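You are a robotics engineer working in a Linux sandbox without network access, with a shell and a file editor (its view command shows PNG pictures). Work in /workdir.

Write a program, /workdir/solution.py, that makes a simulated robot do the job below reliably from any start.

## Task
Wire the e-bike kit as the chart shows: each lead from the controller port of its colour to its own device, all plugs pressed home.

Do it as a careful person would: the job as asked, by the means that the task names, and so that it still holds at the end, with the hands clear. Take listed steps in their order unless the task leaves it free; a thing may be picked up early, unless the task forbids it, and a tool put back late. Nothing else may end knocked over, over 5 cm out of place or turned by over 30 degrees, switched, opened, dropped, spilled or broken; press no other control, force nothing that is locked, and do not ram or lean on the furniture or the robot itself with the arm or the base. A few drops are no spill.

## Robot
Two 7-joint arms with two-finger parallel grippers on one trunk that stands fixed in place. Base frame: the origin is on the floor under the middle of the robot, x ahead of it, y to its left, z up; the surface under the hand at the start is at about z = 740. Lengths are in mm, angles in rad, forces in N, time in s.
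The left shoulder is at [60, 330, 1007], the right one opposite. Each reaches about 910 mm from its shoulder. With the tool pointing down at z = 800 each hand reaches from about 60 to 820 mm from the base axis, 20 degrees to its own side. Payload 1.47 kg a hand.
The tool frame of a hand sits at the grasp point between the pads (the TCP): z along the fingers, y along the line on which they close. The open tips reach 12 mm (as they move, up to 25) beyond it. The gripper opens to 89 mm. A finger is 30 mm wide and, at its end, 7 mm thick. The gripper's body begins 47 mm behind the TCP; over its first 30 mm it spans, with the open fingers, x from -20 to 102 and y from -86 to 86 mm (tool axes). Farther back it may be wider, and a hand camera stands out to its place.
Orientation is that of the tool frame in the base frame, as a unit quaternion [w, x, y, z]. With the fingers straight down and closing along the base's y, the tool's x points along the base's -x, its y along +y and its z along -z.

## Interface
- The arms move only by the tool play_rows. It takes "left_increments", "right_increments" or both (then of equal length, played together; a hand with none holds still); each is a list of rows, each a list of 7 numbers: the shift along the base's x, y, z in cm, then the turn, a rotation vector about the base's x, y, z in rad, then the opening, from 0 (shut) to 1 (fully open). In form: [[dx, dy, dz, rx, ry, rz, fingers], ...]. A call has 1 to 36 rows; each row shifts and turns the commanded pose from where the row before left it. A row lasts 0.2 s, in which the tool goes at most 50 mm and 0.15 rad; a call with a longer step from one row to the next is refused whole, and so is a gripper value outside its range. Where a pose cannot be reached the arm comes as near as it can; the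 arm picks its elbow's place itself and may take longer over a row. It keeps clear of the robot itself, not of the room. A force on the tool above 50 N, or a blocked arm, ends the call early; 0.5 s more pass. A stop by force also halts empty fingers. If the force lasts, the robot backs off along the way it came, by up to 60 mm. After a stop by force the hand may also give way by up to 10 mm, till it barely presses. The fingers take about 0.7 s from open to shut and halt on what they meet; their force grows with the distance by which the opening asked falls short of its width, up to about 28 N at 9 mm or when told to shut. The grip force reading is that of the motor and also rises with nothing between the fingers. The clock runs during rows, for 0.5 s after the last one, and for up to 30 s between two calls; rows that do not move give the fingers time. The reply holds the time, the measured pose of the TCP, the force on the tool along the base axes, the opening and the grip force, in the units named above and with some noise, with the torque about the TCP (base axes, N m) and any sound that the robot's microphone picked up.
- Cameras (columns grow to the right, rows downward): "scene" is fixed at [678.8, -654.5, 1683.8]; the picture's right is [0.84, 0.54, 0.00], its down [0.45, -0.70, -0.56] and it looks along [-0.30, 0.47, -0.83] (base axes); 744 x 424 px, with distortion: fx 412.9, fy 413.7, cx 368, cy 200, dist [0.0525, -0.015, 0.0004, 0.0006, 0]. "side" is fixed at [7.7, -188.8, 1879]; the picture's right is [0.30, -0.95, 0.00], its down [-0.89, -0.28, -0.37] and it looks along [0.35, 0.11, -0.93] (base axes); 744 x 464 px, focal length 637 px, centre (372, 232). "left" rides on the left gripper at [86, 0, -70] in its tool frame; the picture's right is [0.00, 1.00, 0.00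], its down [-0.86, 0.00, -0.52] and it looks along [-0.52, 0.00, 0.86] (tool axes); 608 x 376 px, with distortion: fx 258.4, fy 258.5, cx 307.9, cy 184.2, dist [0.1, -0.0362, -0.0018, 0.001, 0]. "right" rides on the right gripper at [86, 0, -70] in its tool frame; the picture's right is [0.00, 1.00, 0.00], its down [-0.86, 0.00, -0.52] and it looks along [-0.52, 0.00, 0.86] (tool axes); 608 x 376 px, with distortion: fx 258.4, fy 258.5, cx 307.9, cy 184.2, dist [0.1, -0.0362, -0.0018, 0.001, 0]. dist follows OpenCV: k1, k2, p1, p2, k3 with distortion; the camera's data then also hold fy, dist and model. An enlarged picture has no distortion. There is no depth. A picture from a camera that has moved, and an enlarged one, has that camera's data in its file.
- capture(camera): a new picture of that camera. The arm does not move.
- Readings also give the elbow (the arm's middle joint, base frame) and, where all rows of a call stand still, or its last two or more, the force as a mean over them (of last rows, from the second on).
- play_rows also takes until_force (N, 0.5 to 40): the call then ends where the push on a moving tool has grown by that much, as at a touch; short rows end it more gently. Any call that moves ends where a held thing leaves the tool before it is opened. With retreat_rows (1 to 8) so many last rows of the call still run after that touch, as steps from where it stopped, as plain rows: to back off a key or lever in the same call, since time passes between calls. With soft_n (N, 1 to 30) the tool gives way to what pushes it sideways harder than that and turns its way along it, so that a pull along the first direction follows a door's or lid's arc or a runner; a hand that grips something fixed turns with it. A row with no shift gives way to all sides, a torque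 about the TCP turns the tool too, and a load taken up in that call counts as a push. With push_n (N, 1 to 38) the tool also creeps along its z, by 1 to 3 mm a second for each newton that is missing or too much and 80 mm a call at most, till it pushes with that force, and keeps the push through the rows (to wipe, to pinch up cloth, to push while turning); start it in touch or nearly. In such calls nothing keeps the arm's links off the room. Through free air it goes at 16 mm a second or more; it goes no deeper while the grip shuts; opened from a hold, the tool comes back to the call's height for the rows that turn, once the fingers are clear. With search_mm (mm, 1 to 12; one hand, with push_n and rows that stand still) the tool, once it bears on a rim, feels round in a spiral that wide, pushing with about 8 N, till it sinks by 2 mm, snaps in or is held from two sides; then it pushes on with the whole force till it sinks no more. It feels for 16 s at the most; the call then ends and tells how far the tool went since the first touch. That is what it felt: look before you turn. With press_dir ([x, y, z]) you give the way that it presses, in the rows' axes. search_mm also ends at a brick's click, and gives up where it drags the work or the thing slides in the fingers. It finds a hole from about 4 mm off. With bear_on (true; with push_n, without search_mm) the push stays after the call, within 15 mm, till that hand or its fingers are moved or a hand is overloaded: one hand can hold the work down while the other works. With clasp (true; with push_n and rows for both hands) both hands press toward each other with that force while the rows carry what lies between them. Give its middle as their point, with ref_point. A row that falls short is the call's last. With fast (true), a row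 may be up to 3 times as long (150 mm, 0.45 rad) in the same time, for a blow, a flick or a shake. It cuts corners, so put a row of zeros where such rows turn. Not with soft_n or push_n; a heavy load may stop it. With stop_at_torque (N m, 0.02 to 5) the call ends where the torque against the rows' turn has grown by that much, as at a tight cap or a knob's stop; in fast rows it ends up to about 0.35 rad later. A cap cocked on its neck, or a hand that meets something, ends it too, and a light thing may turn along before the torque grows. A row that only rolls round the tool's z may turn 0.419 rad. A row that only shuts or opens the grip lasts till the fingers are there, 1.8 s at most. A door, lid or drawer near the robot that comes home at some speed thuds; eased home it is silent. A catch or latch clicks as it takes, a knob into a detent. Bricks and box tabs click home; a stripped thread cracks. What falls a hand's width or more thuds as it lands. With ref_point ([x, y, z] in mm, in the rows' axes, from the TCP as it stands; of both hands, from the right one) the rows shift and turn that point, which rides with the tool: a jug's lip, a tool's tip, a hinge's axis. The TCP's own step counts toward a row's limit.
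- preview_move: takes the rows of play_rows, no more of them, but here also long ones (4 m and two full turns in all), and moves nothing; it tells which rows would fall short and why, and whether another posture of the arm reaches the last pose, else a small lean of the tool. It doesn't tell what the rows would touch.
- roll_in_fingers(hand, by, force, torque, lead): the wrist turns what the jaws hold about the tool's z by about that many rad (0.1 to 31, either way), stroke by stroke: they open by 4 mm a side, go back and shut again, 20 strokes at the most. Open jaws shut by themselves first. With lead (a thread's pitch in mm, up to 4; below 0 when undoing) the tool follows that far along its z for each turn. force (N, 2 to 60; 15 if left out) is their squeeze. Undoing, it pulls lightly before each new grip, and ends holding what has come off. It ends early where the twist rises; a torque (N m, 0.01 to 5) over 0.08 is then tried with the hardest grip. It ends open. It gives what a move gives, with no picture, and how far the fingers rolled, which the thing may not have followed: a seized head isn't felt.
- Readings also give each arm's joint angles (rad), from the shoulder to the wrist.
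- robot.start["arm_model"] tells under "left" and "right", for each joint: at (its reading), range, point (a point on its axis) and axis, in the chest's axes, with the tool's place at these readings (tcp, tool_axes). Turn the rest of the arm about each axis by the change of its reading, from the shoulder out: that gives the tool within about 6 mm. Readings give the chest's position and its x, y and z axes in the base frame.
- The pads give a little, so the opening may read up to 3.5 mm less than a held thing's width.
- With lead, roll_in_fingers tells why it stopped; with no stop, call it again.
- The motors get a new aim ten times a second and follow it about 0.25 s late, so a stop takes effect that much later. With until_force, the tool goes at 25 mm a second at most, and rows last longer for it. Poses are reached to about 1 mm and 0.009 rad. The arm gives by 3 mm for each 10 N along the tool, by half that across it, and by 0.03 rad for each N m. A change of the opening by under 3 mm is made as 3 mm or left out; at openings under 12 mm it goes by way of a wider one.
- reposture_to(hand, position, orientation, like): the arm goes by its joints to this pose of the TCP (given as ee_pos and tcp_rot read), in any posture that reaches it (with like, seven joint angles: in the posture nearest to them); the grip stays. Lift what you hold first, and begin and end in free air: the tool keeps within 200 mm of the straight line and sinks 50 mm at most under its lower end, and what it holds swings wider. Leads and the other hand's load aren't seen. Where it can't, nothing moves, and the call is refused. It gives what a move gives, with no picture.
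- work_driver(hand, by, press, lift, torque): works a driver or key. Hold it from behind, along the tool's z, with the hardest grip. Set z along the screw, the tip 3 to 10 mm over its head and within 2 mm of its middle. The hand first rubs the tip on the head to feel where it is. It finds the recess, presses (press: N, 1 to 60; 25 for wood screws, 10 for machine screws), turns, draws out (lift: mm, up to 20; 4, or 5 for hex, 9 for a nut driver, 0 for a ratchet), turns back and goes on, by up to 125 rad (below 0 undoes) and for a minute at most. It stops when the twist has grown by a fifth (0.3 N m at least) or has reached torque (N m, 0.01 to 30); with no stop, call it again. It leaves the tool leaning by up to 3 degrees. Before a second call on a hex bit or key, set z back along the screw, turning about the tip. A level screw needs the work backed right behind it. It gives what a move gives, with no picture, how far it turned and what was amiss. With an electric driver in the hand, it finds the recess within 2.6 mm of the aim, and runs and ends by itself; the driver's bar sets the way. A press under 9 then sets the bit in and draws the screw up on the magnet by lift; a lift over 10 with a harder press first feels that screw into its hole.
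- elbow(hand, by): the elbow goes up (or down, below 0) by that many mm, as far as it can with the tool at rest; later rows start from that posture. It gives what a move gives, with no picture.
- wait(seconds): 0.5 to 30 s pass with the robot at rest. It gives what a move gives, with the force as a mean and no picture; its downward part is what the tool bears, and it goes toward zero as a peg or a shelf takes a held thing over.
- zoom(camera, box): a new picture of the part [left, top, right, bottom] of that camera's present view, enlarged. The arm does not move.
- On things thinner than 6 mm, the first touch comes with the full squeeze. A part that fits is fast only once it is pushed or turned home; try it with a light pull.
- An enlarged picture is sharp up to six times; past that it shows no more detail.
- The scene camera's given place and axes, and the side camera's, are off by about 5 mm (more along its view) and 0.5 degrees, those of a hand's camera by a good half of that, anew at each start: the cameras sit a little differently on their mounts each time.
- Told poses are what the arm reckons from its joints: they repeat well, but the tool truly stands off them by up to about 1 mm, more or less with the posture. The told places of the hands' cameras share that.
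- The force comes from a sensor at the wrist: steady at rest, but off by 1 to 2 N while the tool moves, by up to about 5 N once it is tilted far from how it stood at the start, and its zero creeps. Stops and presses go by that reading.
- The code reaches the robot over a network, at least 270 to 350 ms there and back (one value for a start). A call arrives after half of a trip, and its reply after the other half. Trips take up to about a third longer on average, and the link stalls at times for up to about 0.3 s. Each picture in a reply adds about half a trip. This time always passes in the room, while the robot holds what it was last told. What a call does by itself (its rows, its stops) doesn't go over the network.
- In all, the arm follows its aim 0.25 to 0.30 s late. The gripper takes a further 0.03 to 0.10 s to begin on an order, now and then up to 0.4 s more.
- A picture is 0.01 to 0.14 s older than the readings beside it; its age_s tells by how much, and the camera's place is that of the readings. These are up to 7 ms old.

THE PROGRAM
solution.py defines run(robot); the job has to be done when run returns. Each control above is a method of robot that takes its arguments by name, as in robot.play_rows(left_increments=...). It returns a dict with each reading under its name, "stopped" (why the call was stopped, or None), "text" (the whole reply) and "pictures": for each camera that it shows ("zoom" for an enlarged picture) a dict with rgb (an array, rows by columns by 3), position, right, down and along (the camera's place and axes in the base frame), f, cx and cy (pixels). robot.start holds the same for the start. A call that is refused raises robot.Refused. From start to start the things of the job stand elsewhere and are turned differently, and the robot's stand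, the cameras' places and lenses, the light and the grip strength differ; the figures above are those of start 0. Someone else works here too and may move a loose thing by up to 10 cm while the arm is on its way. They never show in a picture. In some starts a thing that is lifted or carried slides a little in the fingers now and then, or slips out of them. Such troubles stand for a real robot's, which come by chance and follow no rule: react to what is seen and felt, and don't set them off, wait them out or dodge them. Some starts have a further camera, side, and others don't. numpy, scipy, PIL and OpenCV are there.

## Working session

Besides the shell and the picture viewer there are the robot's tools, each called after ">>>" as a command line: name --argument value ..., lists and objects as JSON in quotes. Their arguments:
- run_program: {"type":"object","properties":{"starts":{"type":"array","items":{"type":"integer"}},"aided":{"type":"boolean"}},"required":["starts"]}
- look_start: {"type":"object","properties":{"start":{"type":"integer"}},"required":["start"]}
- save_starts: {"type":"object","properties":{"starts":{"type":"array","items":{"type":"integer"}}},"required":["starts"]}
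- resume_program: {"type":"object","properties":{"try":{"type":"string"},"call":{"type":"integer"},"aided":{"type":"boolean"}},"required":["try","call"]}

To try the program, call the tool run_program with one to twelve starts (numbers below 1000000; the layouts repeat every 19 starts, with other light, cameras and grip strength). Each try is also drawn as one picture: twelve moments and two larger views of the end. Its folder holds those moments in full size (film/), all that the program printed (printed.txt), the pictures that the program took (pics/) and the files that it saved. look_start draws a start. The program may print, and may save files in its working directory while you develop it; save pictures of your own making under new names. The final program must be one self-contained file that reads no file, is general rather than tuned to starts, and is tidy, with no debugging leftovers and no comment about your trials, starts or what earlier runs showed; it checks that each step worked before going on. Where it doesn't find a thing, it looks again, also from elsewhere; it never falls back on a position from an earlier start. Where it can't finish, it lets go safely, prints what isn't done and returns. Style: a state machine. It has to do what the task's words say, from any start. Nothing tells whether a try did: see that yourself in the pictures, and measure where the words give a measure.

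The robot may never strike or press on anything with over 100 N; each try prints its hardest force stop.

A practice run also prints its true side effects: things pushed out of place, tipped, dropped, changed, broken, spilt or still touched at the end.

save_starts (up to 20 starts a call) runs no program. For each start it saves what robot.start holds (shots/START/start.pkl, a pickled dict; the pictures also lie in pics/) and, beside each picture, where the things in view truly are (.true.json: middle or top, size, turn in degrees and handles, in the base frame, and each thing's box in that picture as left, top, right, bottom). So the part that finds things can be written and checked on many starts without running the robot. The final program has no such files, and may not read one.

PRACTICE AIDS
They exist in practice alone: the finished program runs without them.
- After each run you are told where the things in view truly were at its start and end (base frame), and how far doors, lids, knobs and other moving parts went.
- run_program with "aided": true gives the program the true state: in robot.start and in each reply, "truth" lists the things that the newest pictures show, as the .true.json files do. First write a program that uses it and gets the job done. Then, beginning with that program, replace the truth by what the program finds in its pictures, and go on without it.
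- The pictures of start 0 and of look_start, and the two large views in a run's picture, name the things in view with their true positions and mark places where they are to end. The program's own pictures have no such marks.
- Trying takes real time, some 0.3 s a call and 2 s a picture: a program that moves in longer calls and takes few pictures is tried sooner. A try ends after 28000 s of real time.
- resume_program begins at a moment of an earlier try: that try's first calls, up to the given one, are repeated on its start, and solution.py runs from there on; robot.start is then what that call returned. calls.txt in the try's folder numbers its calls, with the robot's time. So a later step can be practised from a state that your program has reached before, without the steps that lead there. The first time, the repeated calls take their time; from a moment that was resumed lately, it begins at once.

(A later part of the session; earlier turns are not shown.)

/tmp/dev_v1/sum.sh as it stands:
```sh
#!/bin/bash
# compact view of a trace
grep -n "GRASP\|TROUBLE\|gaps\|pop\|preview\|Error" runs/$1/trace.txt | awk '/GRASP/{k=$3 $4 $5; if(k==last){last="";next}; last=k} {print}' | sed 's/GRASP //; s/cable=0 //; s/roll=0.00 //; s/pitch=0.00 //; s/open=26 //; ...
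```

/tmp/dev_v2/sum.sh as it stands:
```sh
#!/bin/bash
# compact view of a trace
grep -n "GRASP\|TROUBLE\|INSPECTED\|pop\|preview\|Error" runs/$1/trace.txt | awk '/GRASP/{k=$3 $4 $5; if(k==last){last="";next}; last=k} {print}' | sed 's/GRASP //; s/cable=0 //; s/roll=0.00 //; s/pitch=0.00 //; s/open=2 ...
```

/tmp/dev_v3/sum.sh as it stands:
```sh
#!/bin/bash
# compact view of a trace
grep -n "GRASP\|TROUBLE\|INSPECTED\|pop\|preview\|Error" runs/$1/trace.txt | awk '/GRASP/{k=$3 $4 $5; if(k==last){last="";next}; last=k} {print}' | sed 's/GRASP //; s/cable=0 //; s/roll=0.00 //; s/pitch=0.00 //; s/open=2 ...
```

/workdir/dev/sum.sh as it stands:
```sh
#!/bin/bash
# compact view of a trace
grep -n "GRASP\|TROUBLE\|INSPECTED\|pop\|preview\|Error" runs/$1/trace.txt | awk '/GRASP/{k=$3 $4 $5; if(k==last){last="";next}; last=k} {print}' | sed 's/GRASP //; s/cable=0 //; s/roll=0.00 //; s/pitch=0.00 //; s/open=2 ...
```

>>> run_program --starts '[19,20,21,22,24,26,28,29,30,33,34,36]'

```text
start 19: the program ran to its end; ended at 1020 s after 497 calls; force stops 0; side effects: none; picture: runs/020_start19/film.png
truly, at the start (base frame, mm): red lead middle [232.0, 217.0, 743.0]; red plug middle [225.0, 36.0, 747.0], turned 180.0 degrees; red plug middle [224.0, 399.0, 747.0], turned 0.0 degrees; green lead middle [392.0, -275.0, 743.0]; green plug middle [385.0, -93.0, 747.0], turned 0.0 degrees; green plug middle [385.0, -457.0, 747.0], turned 180.0 degrees; white lead middle [427.0, 135.0, 743.0]; white plug middle [425.0, -47.0, 747.0], turned -179.0 degrees; white plug middle [415.0, 316.0, 747.0], turned 2.0 degrees; purple lead middle [246.0, -230.0, 743.0]; purple plug middle [225.0, -49.0, 747.0], turned 5.0 degrees; purple plug middle [253.0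, -411.0, 747.0], turned -176.0 degrees; orange lead middle [449.0, -374.0, 743.0]; orange plug middle [439.0, -192.0, 747.0], turned 1.0 degrees; orange plug middle [445.0, -556.0, 747.0], turned -179.0 degrees; yellow lead middle [343.0, 283.0, 743.0]
truly, at the end (base frame, mm): red lead middle [408.0, 220.0, 769.0]; red plug middle [472.0, 78.0, 776.0], turned -91.0 degrees; red plug middle [472.0, 362.0, 776.0], turned -92.0 degrees; green lead middle [394.0, 131.0, 764.0]; green plug middle [472.0, 255.0, 776.0], turned -83.0 degrees; green plug middle [472.0, 6.0, 776.0], turned -91.0 degrees; white lead middle [373.0, 104.0, 757.0]; white plug middle [472.0, 42.0, 776.0], turned 92.0 degrees; white plug middle [472.0, 165.0, 776.0], turned -86.0 degrees; purple lead middle [374.0, -138.0, 759.0]; purple plug middle [472.0, -66.0, 776.0], turned 86.0 degrees; purple plug middle [472.0, -210.0, 776.0], turned -107.0 degrees; orange lead middle [398.0, -157.0, 759.0]; orange plug middle [472.0, -30.0, 776.0], turned 108.0 degrees; orange plug middle [472.0, -285.0, 776.0], turned -91.0 degrees; yellow lead middle [397.0, -232.0, 765.0]
All seven leads are wired.

start 20: the program ran to its end; ended at 912 s after 459 calls; force stops 0; side effects: none; picture: runs/020_start20/film.png
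truly, at the start (base frame, mm): red lead middle [299.0, 281.0, 743.0]; red plug middle [275.0, 100.0, 747.0], turned 174.0 degrees; red plug middle [308.0, 462.0, 747.0], turned -5.0 degrees; green lead middle [442.0, -186.0, 743.0]; green plug middle [428.0, -4.0, 747.0], turned 2.0 degrees; green plug middle [441.0, -367.0, 747.0], turned -178.0 degrees; white lead middle [446.0, 313.0, 744.0]; white plug middle [451.0, 132.0, 748.0], turned -126.0 degrees; white plug middle [426.0, 493.0, 747.0], turned 4.0 degrees; purple lead middle [297.0, -144.0, 745.0]; purple plug middle [293.0, 37.0, 747.0], turned -1.0 degrees; purple plug middle [287.0, -324.0, 747.0], turned 179.0 degrees; orange lead middle [483.0, -170.0, 743.0]; orange plug middle [468.0, 11.0, 747.0], turned 3.0 degrees; orange plug middle [483.0, -352.0, 747.0], turned -178.0 degrees; yellow lead middle [441.0, 163.0, 743.0]
truly, at the end (base frame, mm): red lead middle [459.0, 270.0, 770.0]; red plug middle [522.0, 128.0, 776.0], turned 93.0 degrees; red plug middle [522.0, 412.0, 776.0], turned -92.0 degrees; green lead middle [444.0, 181.0, 766.0]; green plug middle [522.0, 305.0, 776.0], turned -104.0 degrees; green plug middle [522.0, 56.0, 776.0], turned -89.0 degrees; white lead middle [423.0, 153.0, 758.0]; white plug middle [522.0, 92.0, 776.0], turned -82.0 degrees; white plug middle [522.0, 215.0, 776.0], turned -88.0 degrees; purple lead middle [473.0, -127.0, 765.0]; purple plug middle [522.0, -16.0, 776.0], turned -88.0 degrees; purple plug middle [522.0, -160.0, 776.0], turned -90.0 degrees; orange lead middle [449.0, -108.0, 759.0]; orange plug middle [522.0, 20.0, 776.0], turned 97.0 degrees; orange plug middle [522.0, -235.0, 776.0], turned -92.0 degrees; yellow lead middle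 [448.0, -181.0, 761.0]
All seven leads are wired.

start 21: the program ran to its end; ended at 1040 s after 499 calls; force stops 0; side effects: none; picture: runs/020_start21/film.png
truly, at the start (base frame, mm): red lead middle [389.0, 330.0, 743.0]; red plug middle [414.0, 150.0, 747.0], turned -170.0 degrees; red plug middle [350.0, 508.0, 747.0], turned 10.0 degrees; green lead middle [501.0, -207.0, 743.0]; green plug middle [493.0, -26.0, 747.0], turned 1.0 degrees; green plug middle [495.0, -389.0, 747.0], turned 180.0 degrees; white lead middle [485.0, 286.0, 743.0]; white plug middle [502.0, 105.0, 747.0], turned -173.0 degrees; white plug middle [453.0, 466.0, 747.0], turned 8.0 degrees; purple lead middle [289.0, -221.0, 743.0]; purple plug middle [264.0, -41.0, 747.0], turned 6.0 degrees; purple plug middle [299.0, -402.0, 747.0], turned -175.0 degrees; orange lead middle [450.0, -296.0, 743.0]; orange plug middle [404.0, -120.0, 747.0], turned 13.0 degrees; orange plug middle [481.0, -475.0, 747.0], turned -168.0 degrees; yellow lead middle [342.0, 188.0, 743.0]
truly, at the end (base frame, mm): red lead middle [459.0, 220.0, 768.0]; red plug middle [522.0, 78.0, 776.0], turned -90.0 degrees; red plug middle [522.0, 362.0, 776.0], turned -90.0 degrees; green lead middle [444.0, 131.0, 767.0]; green plug middle [522.0, 255.0, 776.0], turned 90.0 degrees; green plug middle [522.0, 6.0, 776.0], turned -91.0 degrees; white lead middle [422.0, 103.0, 758.0]; white plug middle [522.0, 42.0, 776.0], turned 96.0 degrees; white plug middle [522.0, 165.0, 776.0], turned -97.0 degrees; purple lead middle [424.0, -138.0, 759.0]; purple plug middle [522.0, -66.0, 776.0], turned -92.0 degrees; purple plug middle [522.0, -210.0, 776.0], turned -91.0 degrees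; orange lead middle [448.0, -157.0, 759.0]; orange plug middle [522.0, -30.0, 776.0], turned -89.0 degrees; orange plug middle [522.0, -285.0, 776.0], turned -89.0 degrees; yellow lead middle [446.0, -231.0, 768.0]
All seven leads are wired.

start 22: the program ran to its end; ended at 1208 s after 616 calls; force stops 0; side effects: none; picture: runs/020_start22/film.png
truly, at the start (base frame, mm): red lead middle [331.0, 186.0, 743.0]; red plug middle [333.0, 4.0, 747.0], turned -177.0 degrees; red plug middle [314.0, 367.0, 747.0], turned 3.0 degrees; green lead middle [523.0, -269.0, 743.0]; green plug middle [530.0, -87.0, 747.0], turned -4.0 degrees; green plug middle [501.0, -449.0, 747.0], turned 175.0 degrees; white lead middle [531.0, 160.0, 743.0]; white plug middle [548.0, -21.0, 747.0], turned -173.0 degrees; white plug middle [500.0, 339.0, 747.0], turned 8.0 degrees; purple lead middle [395.0, -370.0, 743.0]; purple plug middle [370.0, -190.0, 747.0], turned 6.0 degrees; purple plug middle [406.0, -551.0, 747.0], turned -175.0 degrees; orange lead middle [470.0, -217.0, 743.0]; orange plug middle [465.0, -35.0, 747.0], turned 0.0 degrees; orange plug middle [462.0, -399.0, 747.0], turned 179.0 degrees; yellow lead middle [471.0, 221.0, 743.0]
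truly, at the end (base frame, mm): red lead middle [509.0, 220.0, 768.0]; red plug middle [572.0, 78.0, 776.0], turned -89.0 degrees; red plug middle [572.0, 362.0, 776.0], turned 152.0 degrees; green lead middle [495.0, 130.0, 765.0]; green plug middle [572.0, 255.0, 776.0], turned 91.0 degrees; green plug middle [572.0, 6.0, 776.0], turned -90.0 degrees; white lead middle [473.0, 104.0, 757.0]; white plug middle [572.0, 42.0, 776.0], turned -106.0 degrees; white plug middle [572.0, 165.0, 776.0], turned -30.0 degrees; purple lead middle [474.0, -138.0, 760.0]; purple plug middle [572.0, -66.0, 776.0], turned -72.0 degrees; purple plug middle [572.0, -210.0, 776.0], turned -89.0 degrees; orange lead middle [498.0, -158.0, 759.0]; orange plug middle [572.0, -30.0, 776.0], turned 148.0 degrees; orange plug middle [572.0, -285.0, 776.0], turned -90.0 degrees; yellow lead middle [496.0, -231.0, 768.0]
All seven leads are wired.

start 24: the program ran to its end; ended at 1053 s after 496 calls; force stops 0; side effects: none; picture: runs/020_start24/film.png
truly, at the start (base frame, mm): red lead middle [400.0, -78.0, 743.0]; red plug middle [361.0, -255.0, 747.0], turned 170.0 degrees; red plug middle [424.0, 103.0, 747.0], turned -10.0 degrees; green lead middle [599.0, -655.0, 744.0]; green plug middle [614.0, -474.0, 747.0], turned -1.0 degrees; green plug middle [603.0, -837.0, 747.0], turned 178.0 degrees; white lead middle [565.0, -179.0, 743.0]; white plug middle [509.0, -352.0, 747.0], turned -107.0 degrees; white plug middle [607.0, -2.0, 747.0], turned -15.0 degrees; purple lead middle [460.0, -726.0, 743.0]; purple plug middle [413.0, -550.0, 747.0], turned 13.0 degrees; purple plug middle [493.0, -905.0, 747.0], turned -168.0 degrees; orange lead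 middle [594.0, -554.0, 743.0]; orange plug middle [560.0, -375.0, 747.0], turned 9.0 degrees; orange plug middle [614.0, -735.0, 747.0], turned -172.0 degrees; yellow lead middle [501.0, -254.0, 743.0]
truly, at the end (base frame, mm): red lead middle [559.0, -131.0, 770.0]; red plug middle [622.0, -272.0, 776.0], turned -101.0 degrees; red plug middle [622.0, 12.0, 776.0], turned -90.0 degrees; green lead middle [542.0, -220.0, 766.0]; green plug middle [622.0, -95.0, 776.0], turned -89.0 degrees; green plug middle [622.0, -344.0, 776.0], turned -91.0 degrees; white lead middle [523.0, -245.0, 758.0]; white plug middle [622.0, -308.0, 776.0], turned -86.0 degrees; white plug middle [622.0, -185.0, 776.0], turned -88.0 degrees; purple lead middle [524.0, -488.0, 760.0]; purple plug middle [622.0, -416.0, 776.0], turned 91.0 degrees; purple plug middle [622.0, -560.0, 776.0], turned -89.0 degrees; orange lead middle [549.0, -508.0, 759.0]; orange plug middle [622.0, -380.0, 776.0], turned -78.0 degrees; orange plug middle [622.0, -635.0, 776.0], turned -87.0 degrees; yellow lead middle [547.0, -582.0, 768.0]
All seven leads are wired.

start 26: the program ran to its end; ended at 1035 s after 525 calls; force stops 0; side effects: none; picture: runs/020_start26/film.png
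truly, at the start (base frame, mm): red lead middle [414.0, 371.0, 744.0]; red plug middle [346.0, 200.0, 747.0], turned 165.0 degrees; red plug middle [465.0, 545.0, 747.0], turned -16.0 degrees; green lead middle [486.0, -222.0, 743.0]; green plug middle [484.0, -40.0, 747.0], turned -1.0 degrees; green plug middle [474.0, -403.0, 747.0], turned 178.0 degrees; white lead middle [442.0, 265.0, 743.0]; white plug middle [435.0, 83.0, 747.0], turned 180.0 degrees; white plug middle [435.0, 447.0, 747.0], turned -14.0 degrees; purple lead middle [374.0, -336.0, 743.0]; purple plug middle [318.0, -167.0, 751.0], turned 147.0 degrees; purple plug middle [408.0, -514.0, 747.0], turned -164.0 degrees; orange lead middle [415.0, -167.0, 743.0]; orange plug middle [434.0, 14.0, 747.0], turned -8.0 degrees; orange plug middle [383.0, -346.0, 747.0], turned 172.0 degrees; yellow lead middle [401.0, 224.0, 743.0]
truly, at the end (base frame, mm): red lead middle [459.0, 269.0, 769.0]; red plug middle [522.0, 128.0, 776.0], turned -91.0 degrees; red plug middle [522.0, 412.0, 776.0], turned -91.0 degrees; green lead middle [444.0, 181.0, 767.0]; green plug middle [522.0, 305.0, 776.0], turned 90.0 degrees; green plug middle [522.0, 56.0, 776.0], turned -91.0 degrees; white lead middle [422.0, 153.0, 759.0]; white plug middle [522.0, 92.0, 776.0], turned -98.0 degrees; white plug middle [521.0, 215.0, 776.0], turned -93.0 degrees; purple lead middle [425.0, -88.0, 759.0]; purple plug middle [522.0, -16.0, 776.0], turned -80.0 degrees; purple plug middle [522.0, -160.0, 776.0], turned -90.0 degrees; orange lead middle [448.0, -108.0, 760.0]; orange plug middle [522.0, 20.0, 776.0], turned -92.0 degrees; orange plug middle [522.0, -235.0, 776.0], turned -96.0 degrees; yellow lead middle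 [448.0, -182.0, 765.0]
All seven leads are wired.

start 28: the program ran to its end; ended at 1048 s after 533 calls; force stops 0; side effects: none; picture: runs/020_start28/film.png
truly, at the start (base frame, mm): red lead middle [329.0, 382.0, 743.0]; red plug middle [289.0, 205.0, 747.0], turned 169.0 degrees; red plug middle [355.0, 562.0, 747.0], turned -10.0 degrees; green lead middle [401.0, -209.0, 743.0]; green plug middle [387.0, -27.0, 747.0], turned 3.0 degrees; green plug middle [401.0, -390.0, 747.0], turned -178.0 degrees; white lead middle [414.0, 217.0, 743.0]; white plug middle [395.0, 36.0, 747.0], turned 176.0 degrees; white plug middle [419.0, 399.0, 747.0], turned -3.0 degrees; purple lead middle [258.0, -103.0, 743.0]; purple plug middle [242.0, 78.0, 747.0], turned 3.0 degrees; purple plug middle [258.0, -285.0, 747.0], turned -178.0 degrees; orange lead middle [354.0, -209.0, 743.0]; orange plug middle [349.0, -28.0, 747.0], turned 0.0 degrees; orange plug middle [345.0, -391.0, 747.0], turned 179.0 degrees; yellow lead middle [377.0, 300.0, 743.0]
truly, at the end (base frame, mm): red lead middle [409.0, 320.0, 769.0]; red plug middle [472.0, 178.0, 776.0], turned 72.0 degrees; red plug middle [472.0, 462.0, 776.0], turned 70.0 degrees; green lead middle [394.0, 231.0, 766.0]; green plug middle [472.0, 355.0, 776.0], turned 118.0 degrees; green plug middle [472.0, 106.0, 776.0], turned -90.0 degrees; white lead middle [372.0, 201.0, 759.0]; white plug middle [472.0, 142.0, 776.0], turned -90.0 degrees; white plug middle [472.0, 265.0, 776.0], turned -83.0 degrees; purple lead middle [374.0, -38.0, 760.0]; purple plug middle [472.0, 34.0, 776.0], turned -79.0 degrees; purple plug middle [472.0, -110.0, 776.0], turned -90.0 degrees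; orange lead middle [398.0, -57.0, 759.0]; orange plug middle [472.0, 70.0, 776.0], turned 84.0 degrees; orange plug middle [472.0, -185.0, 776.0], turned -91.0 degrees; yellow lead middle [399.0, -131.0, 762.0]
All seven leads are wired.

start 29: the program ran to its end; ended at 1163 s after 593 calls; force stops 0; side effects: none; picture: runs/020_start29/film.png
truly, at the start (base frame, mm): red lead middle [302.0, 233.0, 743.0]; red plug middle [287.0, 52.0, 747.0], turned 177.0 degrees; red plug middle [303.0, 415.0, 747.0], turned -2.0 degrees; green lead middle [480.0, -216.0, 743.0]; green plug middle [462.0, -34.0, 747.0], turned 4.0 degrees; green plug middle [483.0, -397.0, 747.0], turned -177.0 degrees; white lead middle [393.0, 237.0, 743.0]; white plug middle [327.0, 68.0, 747.0], turned 161.0 degrees; white plug middle [446.0, 412.0, 747.0], turned -19.0 degrees; purple lead middle [321.0, -296.0, 743.0]; purple plug middle [299.0, -116.0, 747.0], turned 5.0 degrees; purple plug middle [328.0, -478.0, 747.0], turned -176.0 degrees; orange lead middle [389.0, -187.0, 743.0]; orange plug middle [385.0, -5.0, 747.0], turned 0.0 degrees; orange plug middle [380.0, -368.0, 747.0], turned 179.0 degrees; yellow lead middle [469.0, 371.0, 743.0]
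truly, at the end (base frame, mm): red lead middle [459.0, 270.0, 769.0]; red plug middle [522.0, 128.0, 776.0], turned -89.0 degrees; red plug middle [522.0, 412.0, 776.0], turned -89.0 degrees; green lead middle [445.0, 181.0, 764.0]; green plug middle [522.0, 305.0, 776.0], turned -88.0 degrees; green plug middle [522.0, 56.0, 776.0], turned -90.0 degrees; white lead middle [423.0, 151.0, 757.0]; white plug middle [522.0, 92.0, 776.0], turned 87.0 degrees; white plug middle [522.0, 215.0, 776.0], turned -84.0 degrees; purple lead middle [424.0, -88.0, 760.0]; purple plug middle [522.0, -16.0, 776.0], turned 94.0 degrees; purple plug middle [522.0, -160.0, 776.0], turned -73.0 degrees; orange lead middle [448.0, -108.0, 761.0]; orange plug middle [522.0, 20.0, 776.0], turned -89.0 degrees; orange plug middle [522.0, -235.0, 776.0], turned -89.0 degrees; yellow lead middle [448.0, -181.0, 764.0]
All seven leads are wired.

start 30: the program ran to its end; ended at 1080 s after 519 calls; force stops 0; side effects: none; picture: runs/020_start30/film.png
truly, at the start (base frame, mm): red lead middle [482.0, 252.0, 743.0]; red plug middle [441.0, 75.0, 747.0], turned 169.0 degrees; red plug middle [509.0, 432.0, 747.0], turned -10.0 degrees; green lead middle [610.0, -280.0, 747.0]; green plug middle [586.0, -93.0, 747.0], turned 0.0 degrees; green plug middle [583.0, -457.0, 747.0], turned 179.0 degrees; white lead middle [568.0, 163.0, 743.0]; white plug middle [593.0, -17.0, 747.0], turned -170.0 degrees; white plug middle [528.0, 340.0, 747.0], turned 11.0 degrees; purple lead middle [366.0, -322.0, 743.0]; purple plug middle [364.0, -140.0, 747.0], turned -1.0 degrees; purple plug middle [354.0, -503.0, 747.0], turned 178.0 degrees; orange lead middle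 [525.0, -393.0, 743.0]; orange plug middle [506.0, -212.0, 747.0], turned 4.0 degrees; orange plug middle [529.0, -575.0, 747.0], turned -177.0 degrees; yellow lead middle [498.0, 57.0, 743.0]
truly, at the end (base frame, mm): red lead middle [560.0, 170.0, 765.0]; red plug middle [622.0, 28.0, 776.0], turned -70.0 degrees; red plug middle [622.0, 312.0, 776.0], turned -89.0 degrees; green lead middle [542.0, 86.0, 763.0]; green plug middle [622.0, 205.0, 776.0], turned 91.0 degrees; green plug middle [622.0, -44.0, 776.0], turned 91.0 degrees; white lead middle [523.0, 52.0, 756.0]; white plug middle [622.0, -8.0, 776.0], turned 91.0 degrees; white plug middle [622.0, 115.0, 776.0], turned -87.0 degrees; purple lead middle [524.0, -188.0, 759.0]; purple plug middle [622.0, -116.0, 776.0], turned -87.0 degrees; purple plug middle [622.0, -260.0, 776.0], turned -92.0 degrees; orange lead middle [547.0, -207.0, 761.0]; orange plug middle [622.0, -80.0, 776.0], turned 33.0 degrees; orange plug middle [622.0, -335.0, 776.0], turned -86.0 degrees; yellow lead middle [547.0, -281.0, 766.0]
All seven leads are wired.

start 33: the program ran to its end; ended at 1434 s after 738 calls; force stops 0; side effects: none; picture: runs/020_start33/film.png
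truly, at the start (base frame, mm): red lead middle [288.0, 194.0, 743.0]; red plug middle [300.0, 13.0, 747.0], turned -174.0 degrees; red plug middle [262.0, 374.0, 747.0], turned 6.0 degrees; green lead middle [480.0, -277.0, 745.0]; green plug middle [509.0, -97.0, 747.0], turned -17.0 degrees; green plug middle [448.0, -455.0, 747.0], turned 174.0 degrees; white lead middle [449.0, 197.0, 743.0]; white plug middle [404.0, 21.0, 747.0], turned 167.0 degrees; white plug middle [481.0, 377.0, 747.0], turned -12.0 degrees; purple lead middle [309.0, -319.0, 743.0]; purple plug middle [293.0, -138.0, 747.0], turned 3.0 degrees; purple plug middle [311.0, -501.0, 747.0], turned -178.0 degrees; orange lead middle [498.0, -214.0, 743.0]; orange plug middle [476.0, -34.0, 747.0], turned 5.0 degrees; orange plug middle [504.0, -395.0, 747.0], turned -177.0 degrees; yellow lead middle [467.0, 92.0, 743.0]
truly, at the end (base frame, mm): red lead middle [459.0, 218.0, 762.0]; red plug middle [522.0, 78.0, 776.0], turned -87.0 degrees; red plug middle [522.0, 361.0, 776.0], turned -69.0 degrees; green lead middle [445.0, 130.0, 766.0]; green plug middle [522.0, 255.0, 776.0], turned 91.0 degrees; green plug middle [522.0, 6.0, 776.0], turned 89.0 degrees; white lead middle [424.0, 103.0, 756.0]; white plug middle [522.0, 42.0, 776.0], turned -98.0 degrees; white plug middle [522.0, 165.0, 776.0], turned -85.0 degrees; purple lead middle [424.0, -137.0, 759.0]; purple plug middle [522.0, -66.0, 776.0], turned 71.0 degrees; purple plug middle [522.0, -210.0, 776.0], turned -90.0 degrees; orange lead middle [450.0, -157.0, 759.0]; orange plug middle [522.0, -30.0, 776.0], turned 71.0 degrees; orange plug middle [522.0, -285.0, 776.0], turned -91.0 degrees; yellow lead middle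 [454.0, -239.0, 763.0]
All seven leads are wired.

start 34: the program ran to its end; ended at 1556 s after 734 calls; force stops 0; side effects: none; picture: runs/020_start34/film.png
truly, at the start (base frame, mm): red lead middle [400.0, 143.0, 743.0]; red plug middle [382.0, -38.0, 747.0], turned 176.0 degrees; red plug middle [402.0, 325.0, 747.0], turned -3.0 degrees; green lead middle [582.0, -400.0, 745.0]; green plug middle [540.0, -223.0, 747.0], turned 16.0 degrees; green plug middle [643.0, -572.0, 747.0], turned -164.0 degrees; white lead middle [508.0, 70.0, 743.0]; white plug middle [547.0, -107.0, 747.0], turned -166.0 degrees; white plug middle [454.0, 244.0, 747.0], turned 15.0 degrees; purple lead middle [414.0, -330.0, 743.0]; purple plug middle [404.0, -149.0, 747.0], turned 1.0 degrees; purple plug middle [410.0, -512.0, 747.0], turned -179.0 degrees; orange lead middle [584.0, -375.0, 743.0]; orange plug middle [585.0, -193.0, 747.0], turned -2.0 degrees; orange plug middle [568.0, -556.0, 747.0], turned 177.0 degrees; yellow lead middle [584.0, 170.0, 743.0]
truly, at the end (base frame, mm): red lead middle [561.0, 170.0, 763.0]; red plug middle [622.0, 28.0, 776.0], turned -78.0 degrees; red plug middle [622.0, 312.0, 776.0], turned -62.0 degrees; green lead middle [545.0, 75.0, 765.0]; green plug middle [622.0, 205.0, 776.0], turned -89.0 degrees; green plug middle [622.0, -44.0, 776.0], turned -85.0 degrees; white lead middle [525.0, 49.0, 756.0]; white plug middle [621.0, -8.0, 776.0], turned 85.0 degrees; white plug middle [622.0, 115.0, 776.0], turned 85.0 degrees; purple lead middle [524.0, -188.0, 760.0]; purple plug middle [622.0, -116.0, 776.0], turned 177.0 degrees; purple plug middle [622.0, -260.0, 776.0], turned -94.0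 degrees; orange lead middle [549.0, -210.0, 762.0]; orange plug middle [622.0, -80.0, 776.0], turned -90.0 degrees; orange plug middle [622.0, -335.0, 776.0], turned -88.0 degrees; yellow lead middle [562.0, -283.0, 768.0]
All seven leads are wired.

start 36: the program ran to its end; ended at 1207 s after 585 calls; force stops 0; side effects: none; picture: runs/020_start36/film.png
truly, at the start (base frame, mm): red lead middle [322.0, 461.0, 743.0]; red plug middle [304.0, 284.0, 747.0], turned 179.0 degrees; red plug middle [352.0, 639.0, 747.0], turned -17.0 degrees; green lead middle [425.0, -166.0, 743.0]; green plug middle [431.0, 16.0, 747.0], turned -4.0 degrees; green plug middle [405.0, -347.0, 747.0], turned 175.0 degrees; white lead middle [449.0, 280.0, 743.0]; white plug middle [468.0, 99.0, 747.0], turned -174.0 degrees; white plug middle [425.0, 460.0, 747.0], turned 7.0 degrees; purple lead middle [260.0, -196.0, 743.0]; purple plug middle [254.0, -15.0, 747.0], turned 0.0 degrees; purple plug middle [251.0, -378.0, 747.0], turned 179.0 degrees; orange lead middle [397.0, -98.0, 743.0]; orange plug middle [414.0, 83.0, 747.0], turned -7.0 degrees; orange plug middle [366.0, -277.0, 747.0], turned 172.0 degrees; yellow lead middle [358.0, 377.0, 743.0]
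truly, at the end (base frame, mm): red lead middle [409.0, 370.0, 770.0]; red plug middle [472.0, 228.0, 776.0], turned -140.0 degrees; red plug middle [472.0, 512.0, 776.0], turned -103.0 degrees; green lead middle [394.0, 281.0, 767.0]; green plug middle [472.0, 405.0, 776.0], turned -92.0 degrees; green plug middle [472.0, 156.0, 776.0], turned -91.0 degrees; white lead middle [372.0, 252.0, 760.0]; white plug middle [472.0, 192.0, 776.0], turned -90.0 degrees; white plug middle [472.0, 315.0, 776.0], turned -88.0 degrees; purple lead middle [374.0, 12.0, 760.0]; purple plug middle [472.0, 84.0, 776.0], turned -79.0 degrees; purple plug middle [472.0, -60.0, 776.0], turned -87.0 degrees; orange lead middle [398.0, -7.0, 759.0]; orange plug middle [472.0, 120.0, 776.0], turned -86.0 degrees; orange plug middle [472.0, -135.0, 776.0], turned -99.0 degrees; yellow lead middle [399.0, -81.0, 762.0]
All seven leads are wired.
```

```bash
cd /workdir; rm -rf /tmp/dev_v4; cp -r dev /tmp/dev_v4; for r in runs/020_*; do echo "$r: $(grep -c '== CHOOSE' $r/trace.txt) rounds; $(grep 'TROUBLE' $r/trace.txt | cut -c12-32 | tr '\n' ';')"; grep INSPECTED $r/trace.txt | cut -c1-200; done; python3 dev/pushes.py 020; ls runs/020_start34
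```

```text
runs/020_start19: 16 rounds; 
   INSPECTED -> FINISH 14 r:-0.7/0.97 g:-0.7/0.99 w:0.2/0.97 p:0.1/0.99 b:0.3/0.99 g:-0.1/0.99 r:0.0/0.97 y:0.8/0.92 w:-1.4/0.78 o:0.8/0.96 y:0.8/0.92 b:0.1/0.98 o:0.5/0.80 p:-0.6/0.97
runs/020_start20: 14 rounds; 
   INSPECTED -> FINISH 14 g:-0.9/0.98 r:-1.3/0.97 w:-0.7/0.96 r:-1.0/0.98 y:-0.1/0.91 g:-1.3/0.98 o:-0.5/0.97 p:-0.9/0.99 b:-0.7/0.97 w:-0.0/0.80 y:-0.8/0.92 b:-1.4/0.98 p:-1.9/0.96 o:-0.8/0.97
runs/020_start21: 16 rounds; 
   INSPECTED -> FINISH 14 r:0.6/0.97 w:0.6/0.97 g:0.1/0.99 w:-1.7/0.85 p:-1.4/0.99 r:-1.0/0.96 g:-1.4/0.98 b:-1.5/0.98 o:-0.7/0.90 y:-0.7/0.91 o:-1.2/0.79 b:-2.0/0.98 p:-1.4/0.98 y:-0.8/0.92
runs/020_start22: 18 rounds; push -> LAY_DOWN ;
   INSPECTED -> FINISH 14 g:0.5/0.99 w:1.2/0.97 r:0.8/0.98 o:-0.1/0.96 r:-0.5/0.98 p:-1.3/0.99 y:-0.2/0.89 b:-1.3/0.98 w:-2.1/0.84 g:-0.9/0.98 o:-0.9/0.96 y:-0.7/0.92 b:-2.2/0.98 p:-1.6/0.98
runs/020_start24: 17 rounds; 
   INSPECTED -> FINISH 14 r:-1.0/0.97 g:-1.4/0.99 w:-1.5/0.96 o:-1.1/0.96 p:-1.5/0.99 y:-0.9/0.91 r:-1.3/0.98 b:-1.9/0.98 w:-2.3/0.89 g:-1.7/0.98 p:-1.5/0.98 o:-0.7/0.97 b:-2.1/0.98 y:-0.8/0.92
runs/020_start26: 16 rounds; take -> LET_GO ;
   INSPECTED -> FINISH 14 w:-0.8/0.97 g:-2.2/0.99 r:-2.1/0.97 b:-1.8/0.98 p:-1.6/0.99 y:-0.8/0.90 g:-2.0/0.98 r:-1.7/0.98 o:-1.3/0.96 w:-3.0/0.88 b:-1.4/0.98 o:-0.1/0.92 p:-0.7/0.98 y:-0.1/0.92
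runs/020_start28: 17 rounds; 
   INSPECTED -> FINISH 14 g:-1.7/0.98 w:-0.2/0.97 r:-2.0/0.97 w:-1.1/0.86 b:-1.0/0.98 g:-1.5/0.99 p:-1.3/0.99 o:-0.8/0.95 y:-0.2/0.91 r:-1.8/0.98 o:-0.0/0.95 p:-0.8/0.98 b:-0.7/0.98 y:0.0/0.91
runs/020_start29: 18 rounds; take -> LET_GO ;push -> LAY_DOWN ;
   INSPECTED -> FINISH 14 g:-0.7/0.99 w:-0.1/0.97 r:-0.5/0.97 p:-0.8/0.99 b:-1.2/0.98 r:-0.8/0.97 g:-1.0/0.98 y:-0.1/0.90 w:-2.3/0.83 o:-0.5/0.96 o:-0.5/0.97 b:-1.4/0.98 y:-0.6/0.93 p:-1.1/0.98
runs/020_start30: 17 rounds; 
   INSPECTED -> FINISH 14 r:-1.7/0.97 w:-0.8/0.92 g:-1.9/0.99 r:-0.4/0.97 o:-0.2/0.95 w:-1.0/0.79 b:-1.2/0.99 g:-0.8/0.98 y:-0.2/0.91 p:-1.2/0.99 o:0.8/0.96 b:-0.5/0.98 y:0.7/0.92 p:0.5/0.98
runs/020_start33: 23 rounds; inspect -> DRAW_OUT ;
   INSPECTED -> DRAW_OUT 14 w:-1.4/0.97 g:-3.5/0.98 r:-3.6/0.96 y:3.9/0.91 o:-1.4/0.95 r:-2.8/0.97 g:-2.3/0.98 b:-0.8/0.98 p:-1.5/0.99 w:-3.2/0.90 p:-2.1/0.98 o:-0.6/0.96 y:-0.1/0.92 b:-0.1/0.98
   INSPECTED -> FINISH 14 w:-1.6/0.97 g:-2.9/0.98 r:-3.7/0.96 y:-0.8/0.91 o:-1.9/0.95 r:-3.3/0.97 g:-2.8/0.98 b:-1.3/0.98 p:-2.2/0.99 w:-3.8/0.91 p:-1.9/0.99 o:-0.3/0.94 y:0.2/0.91 b:0.3/0.98
runs/020_start34: 24 rounds; push -> LAY_DOWN ;take -> LET_GO ;
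   INSPECTED -> FINISH 14 r:-2.0/0.97 g:-1.5/0.98 w:0.0/0.97 r:-2.0/0.97 y:-0.1/0.90 b:-0.6/0.98 p:-1.2/0.99 w:-2.3/0.88 o:-0.9/0.96 g:-1.6/0.98 o:-0.2/0.93 p:-1.5/0.98 y:0.2/0.92 b:-0.0/0.98
runs/020_start36: 20 rounds; take -> LET_GO ;take -> LET_GO ;
   INSPECTED -> FINISH 14 g:-1.0/0.99 r:-0.7/0.97 w:-0.1/0.97 b:-1.3/0.98 g:-1.4/0.99 y:-0.1/0.89 p:-1.3/0.99 o:-0.6/0.96 r:-0.9/0.97 w:-2.4/0.84 o:-0.4/0.97 y:-0.1/0.88 b:-1.4/0.98 p:-1.4/0.98
first touch [ 1.4   5.78  7.1   8.1   8.9  10.56 12.8 ]
advance to 11N [2.7 3.  3.4 3.7 4.1 4.5 5. ]
peak [12.6 13.3 14.1 14.8 15.6 16.7 23.1]
at snap [ 9. 14. 16. 17. 18. 19. 21.]
169 ok; of them not first: [('start26', 2), ('start33', 4)] []
grip {'start19': '22.9', 'start20': '28.0', 'start21': '27.9', 'start22': '27.6', 'start24': '27.7', 'start26': '28.0', 'start28': '28.3', 'start29': '27.9', 'start30': '28.1', 'start33': '27.8', 'start34': '25.1', 'start36': '27.9'}
failed [('2', 0, 10.3, 1.7), ('2', 1, 10.8, 1.2), ('2', 2, 7.8, 0.8), ('2', 0, 7.0, 0.0), ('2', 1, 8.0, 0.0), ('2', 0, 7.0, 2.0), ('2', 1, 7.0, 1.0), ('2', 2, 6.0, 1.0), ('3', 0, 9.0, 0.0), ('3', 1, 8.9, 0.1), ('3', 2, 8.0, 0.4), ('3', 0, 7.0, 2.0), ('3', 1, 12.5, 1.5), ('3', 2, 12.2, 0.8)]
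calls.txt
film
film.png
pics
printed.txt
snap.pkl
solution.py
trace.txt
```

View /workdir/runs/020_start34/film.png

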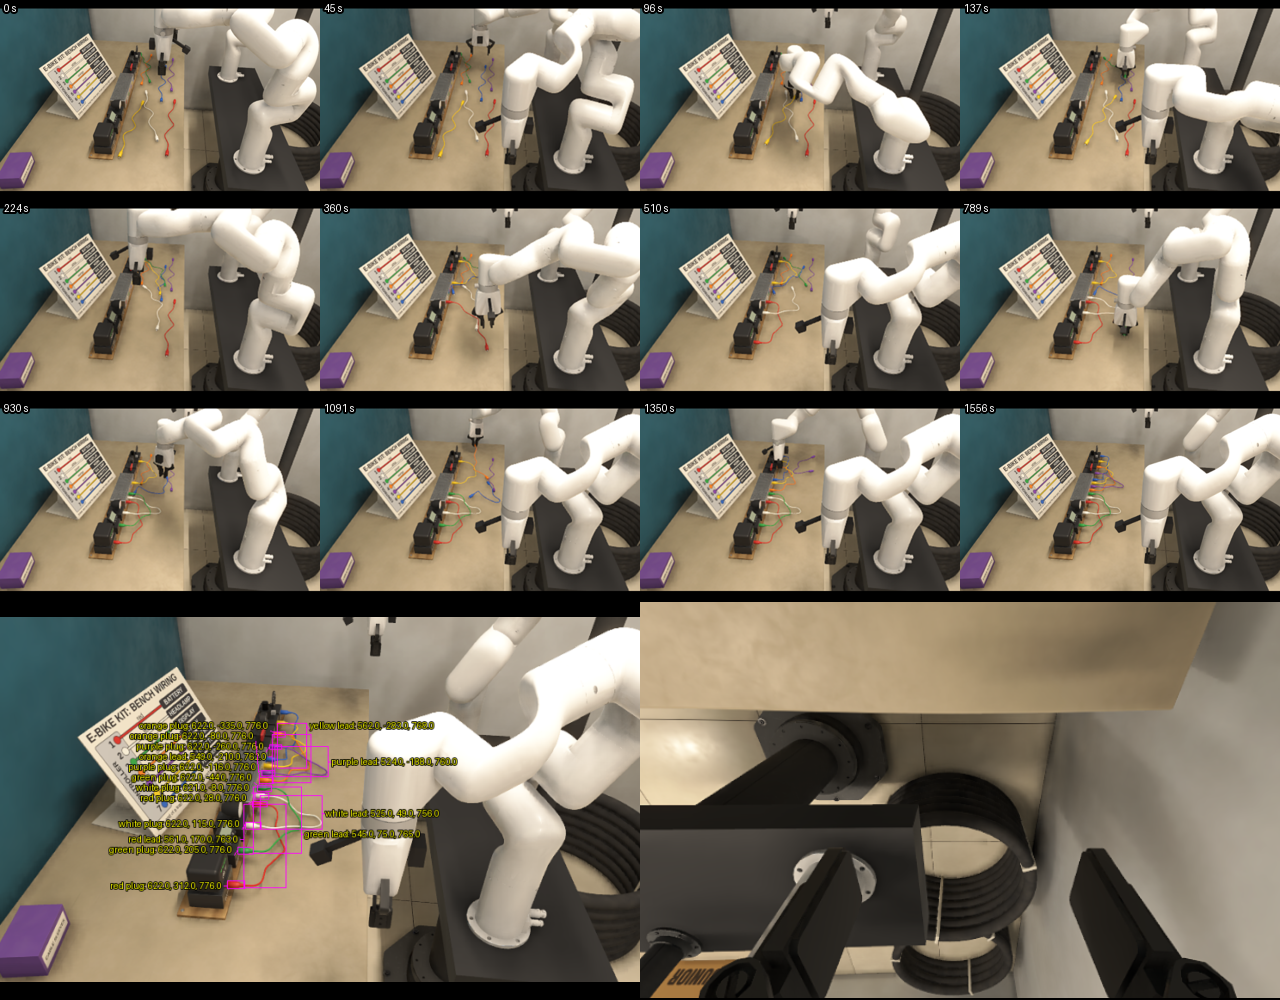

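```bash
cd /workdir; bash dev/sum.sh 020_start33 120; grep -n "pop" runs/020_*/trace.txt | cut -c1-160
```

```text
28: left white port=white spot=(58,129) yaw=-104 lane=220 like=0.93
72: left white port=headlamp spot=(329,114) yaw=53 pitch=-0.08 like=0.88
115: left yellow port=None spot=(-42,111) yaw=-104 like=0.97
143: left red port=battery spot=(397,268) yaw=99 pitch=-0.16 lane=220 like=0.93
186: left yellow port=None cable=40 spot=(238,67) yaw=233 open=20 like=0.98
214: left red port=red spot=(132,233) yaw=-114 like=0.96
257: right green port=None cable=190 spot=(-237,75) yaw=70 open=20 like=0.98
284: left green port=display spot=(-183,116) yaw=45 lane=100 like=0.97
328: left green port=green spot=(6,165) yaw=-98 open=21 like=0.98
372: right orange port=orange spot=(-16,58) yaw=87 open=21 roll=-0.08 lane=220 like=0.97
416: right orange port=horn spot=(-254,112) yaw=-51 like=0.98
459: right blue port=pedal sensor spot=(-295,197) yaw=-92 lane=140 like=0.99
502: right blue port=blue spot=(-124,199) yaw=101 like=0.98
545: right purple port=purple spot=(-111,241) yaw=94 lane=140 like=0.97
588: right purple port=tail lamp spot=(-296,229) yaw=-110 like=0.98
630: left yellow port=None spot=(49,197) yaw=-130 like=0.97
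658: left yellow port=None spot=(56,218) yaw=-141 like=0.98
686: left yellow port=None spot=(65,239) yaw=-148 like=0.97
714: left yellow port=None spot=(67,243) yaw=-139 like=0.97
742: left yellow port=None spot=(67,242) yaw=-139 like=0.97
770: left yellow port=None spot=(68,241) yaw=-139 like=0.97
798: left yellow port=yellow spot=(65,236) yaw=-128 lane=220 like=0.96
896: right yellow port=throttle spot=(202,130) yaw=54 open=21 like=0.94
939: INSPECTED -> DRAW_OUT 14 w:-1.4/0.97 g:-3.5/0.98 r:-3.6/0.96 y:3.9/0.91 o:-1.4/0.95 r:-2.8/0.97 g:-2.3/0.98 b:-0.8/
940: TROUBLE inspect -> DRAW_OUT 
945: #711 t1397 r n6 uf=None -> (-73,36,54.8) F[-0.8, -1.0, -0.7] w14.5 j7 0.44 HEARD pop 
977: INSPECTED -> FINISH 14 w:-1.6/0.97 g:-2.9/0.98 r:-3.7/0.96 y:-0.8/0.91 o:-1.9/0.95 r:-3.3/0.97 g:-2.8/0.98 b:-1.3/0
runs/020_start33/trace.txt:945:     #711 t1397 r n6 uf=None -> (-73,36,54.8) F[-0.8, -1.0, -0.7] w14.5 j7 0.44 HEARD pop 
```

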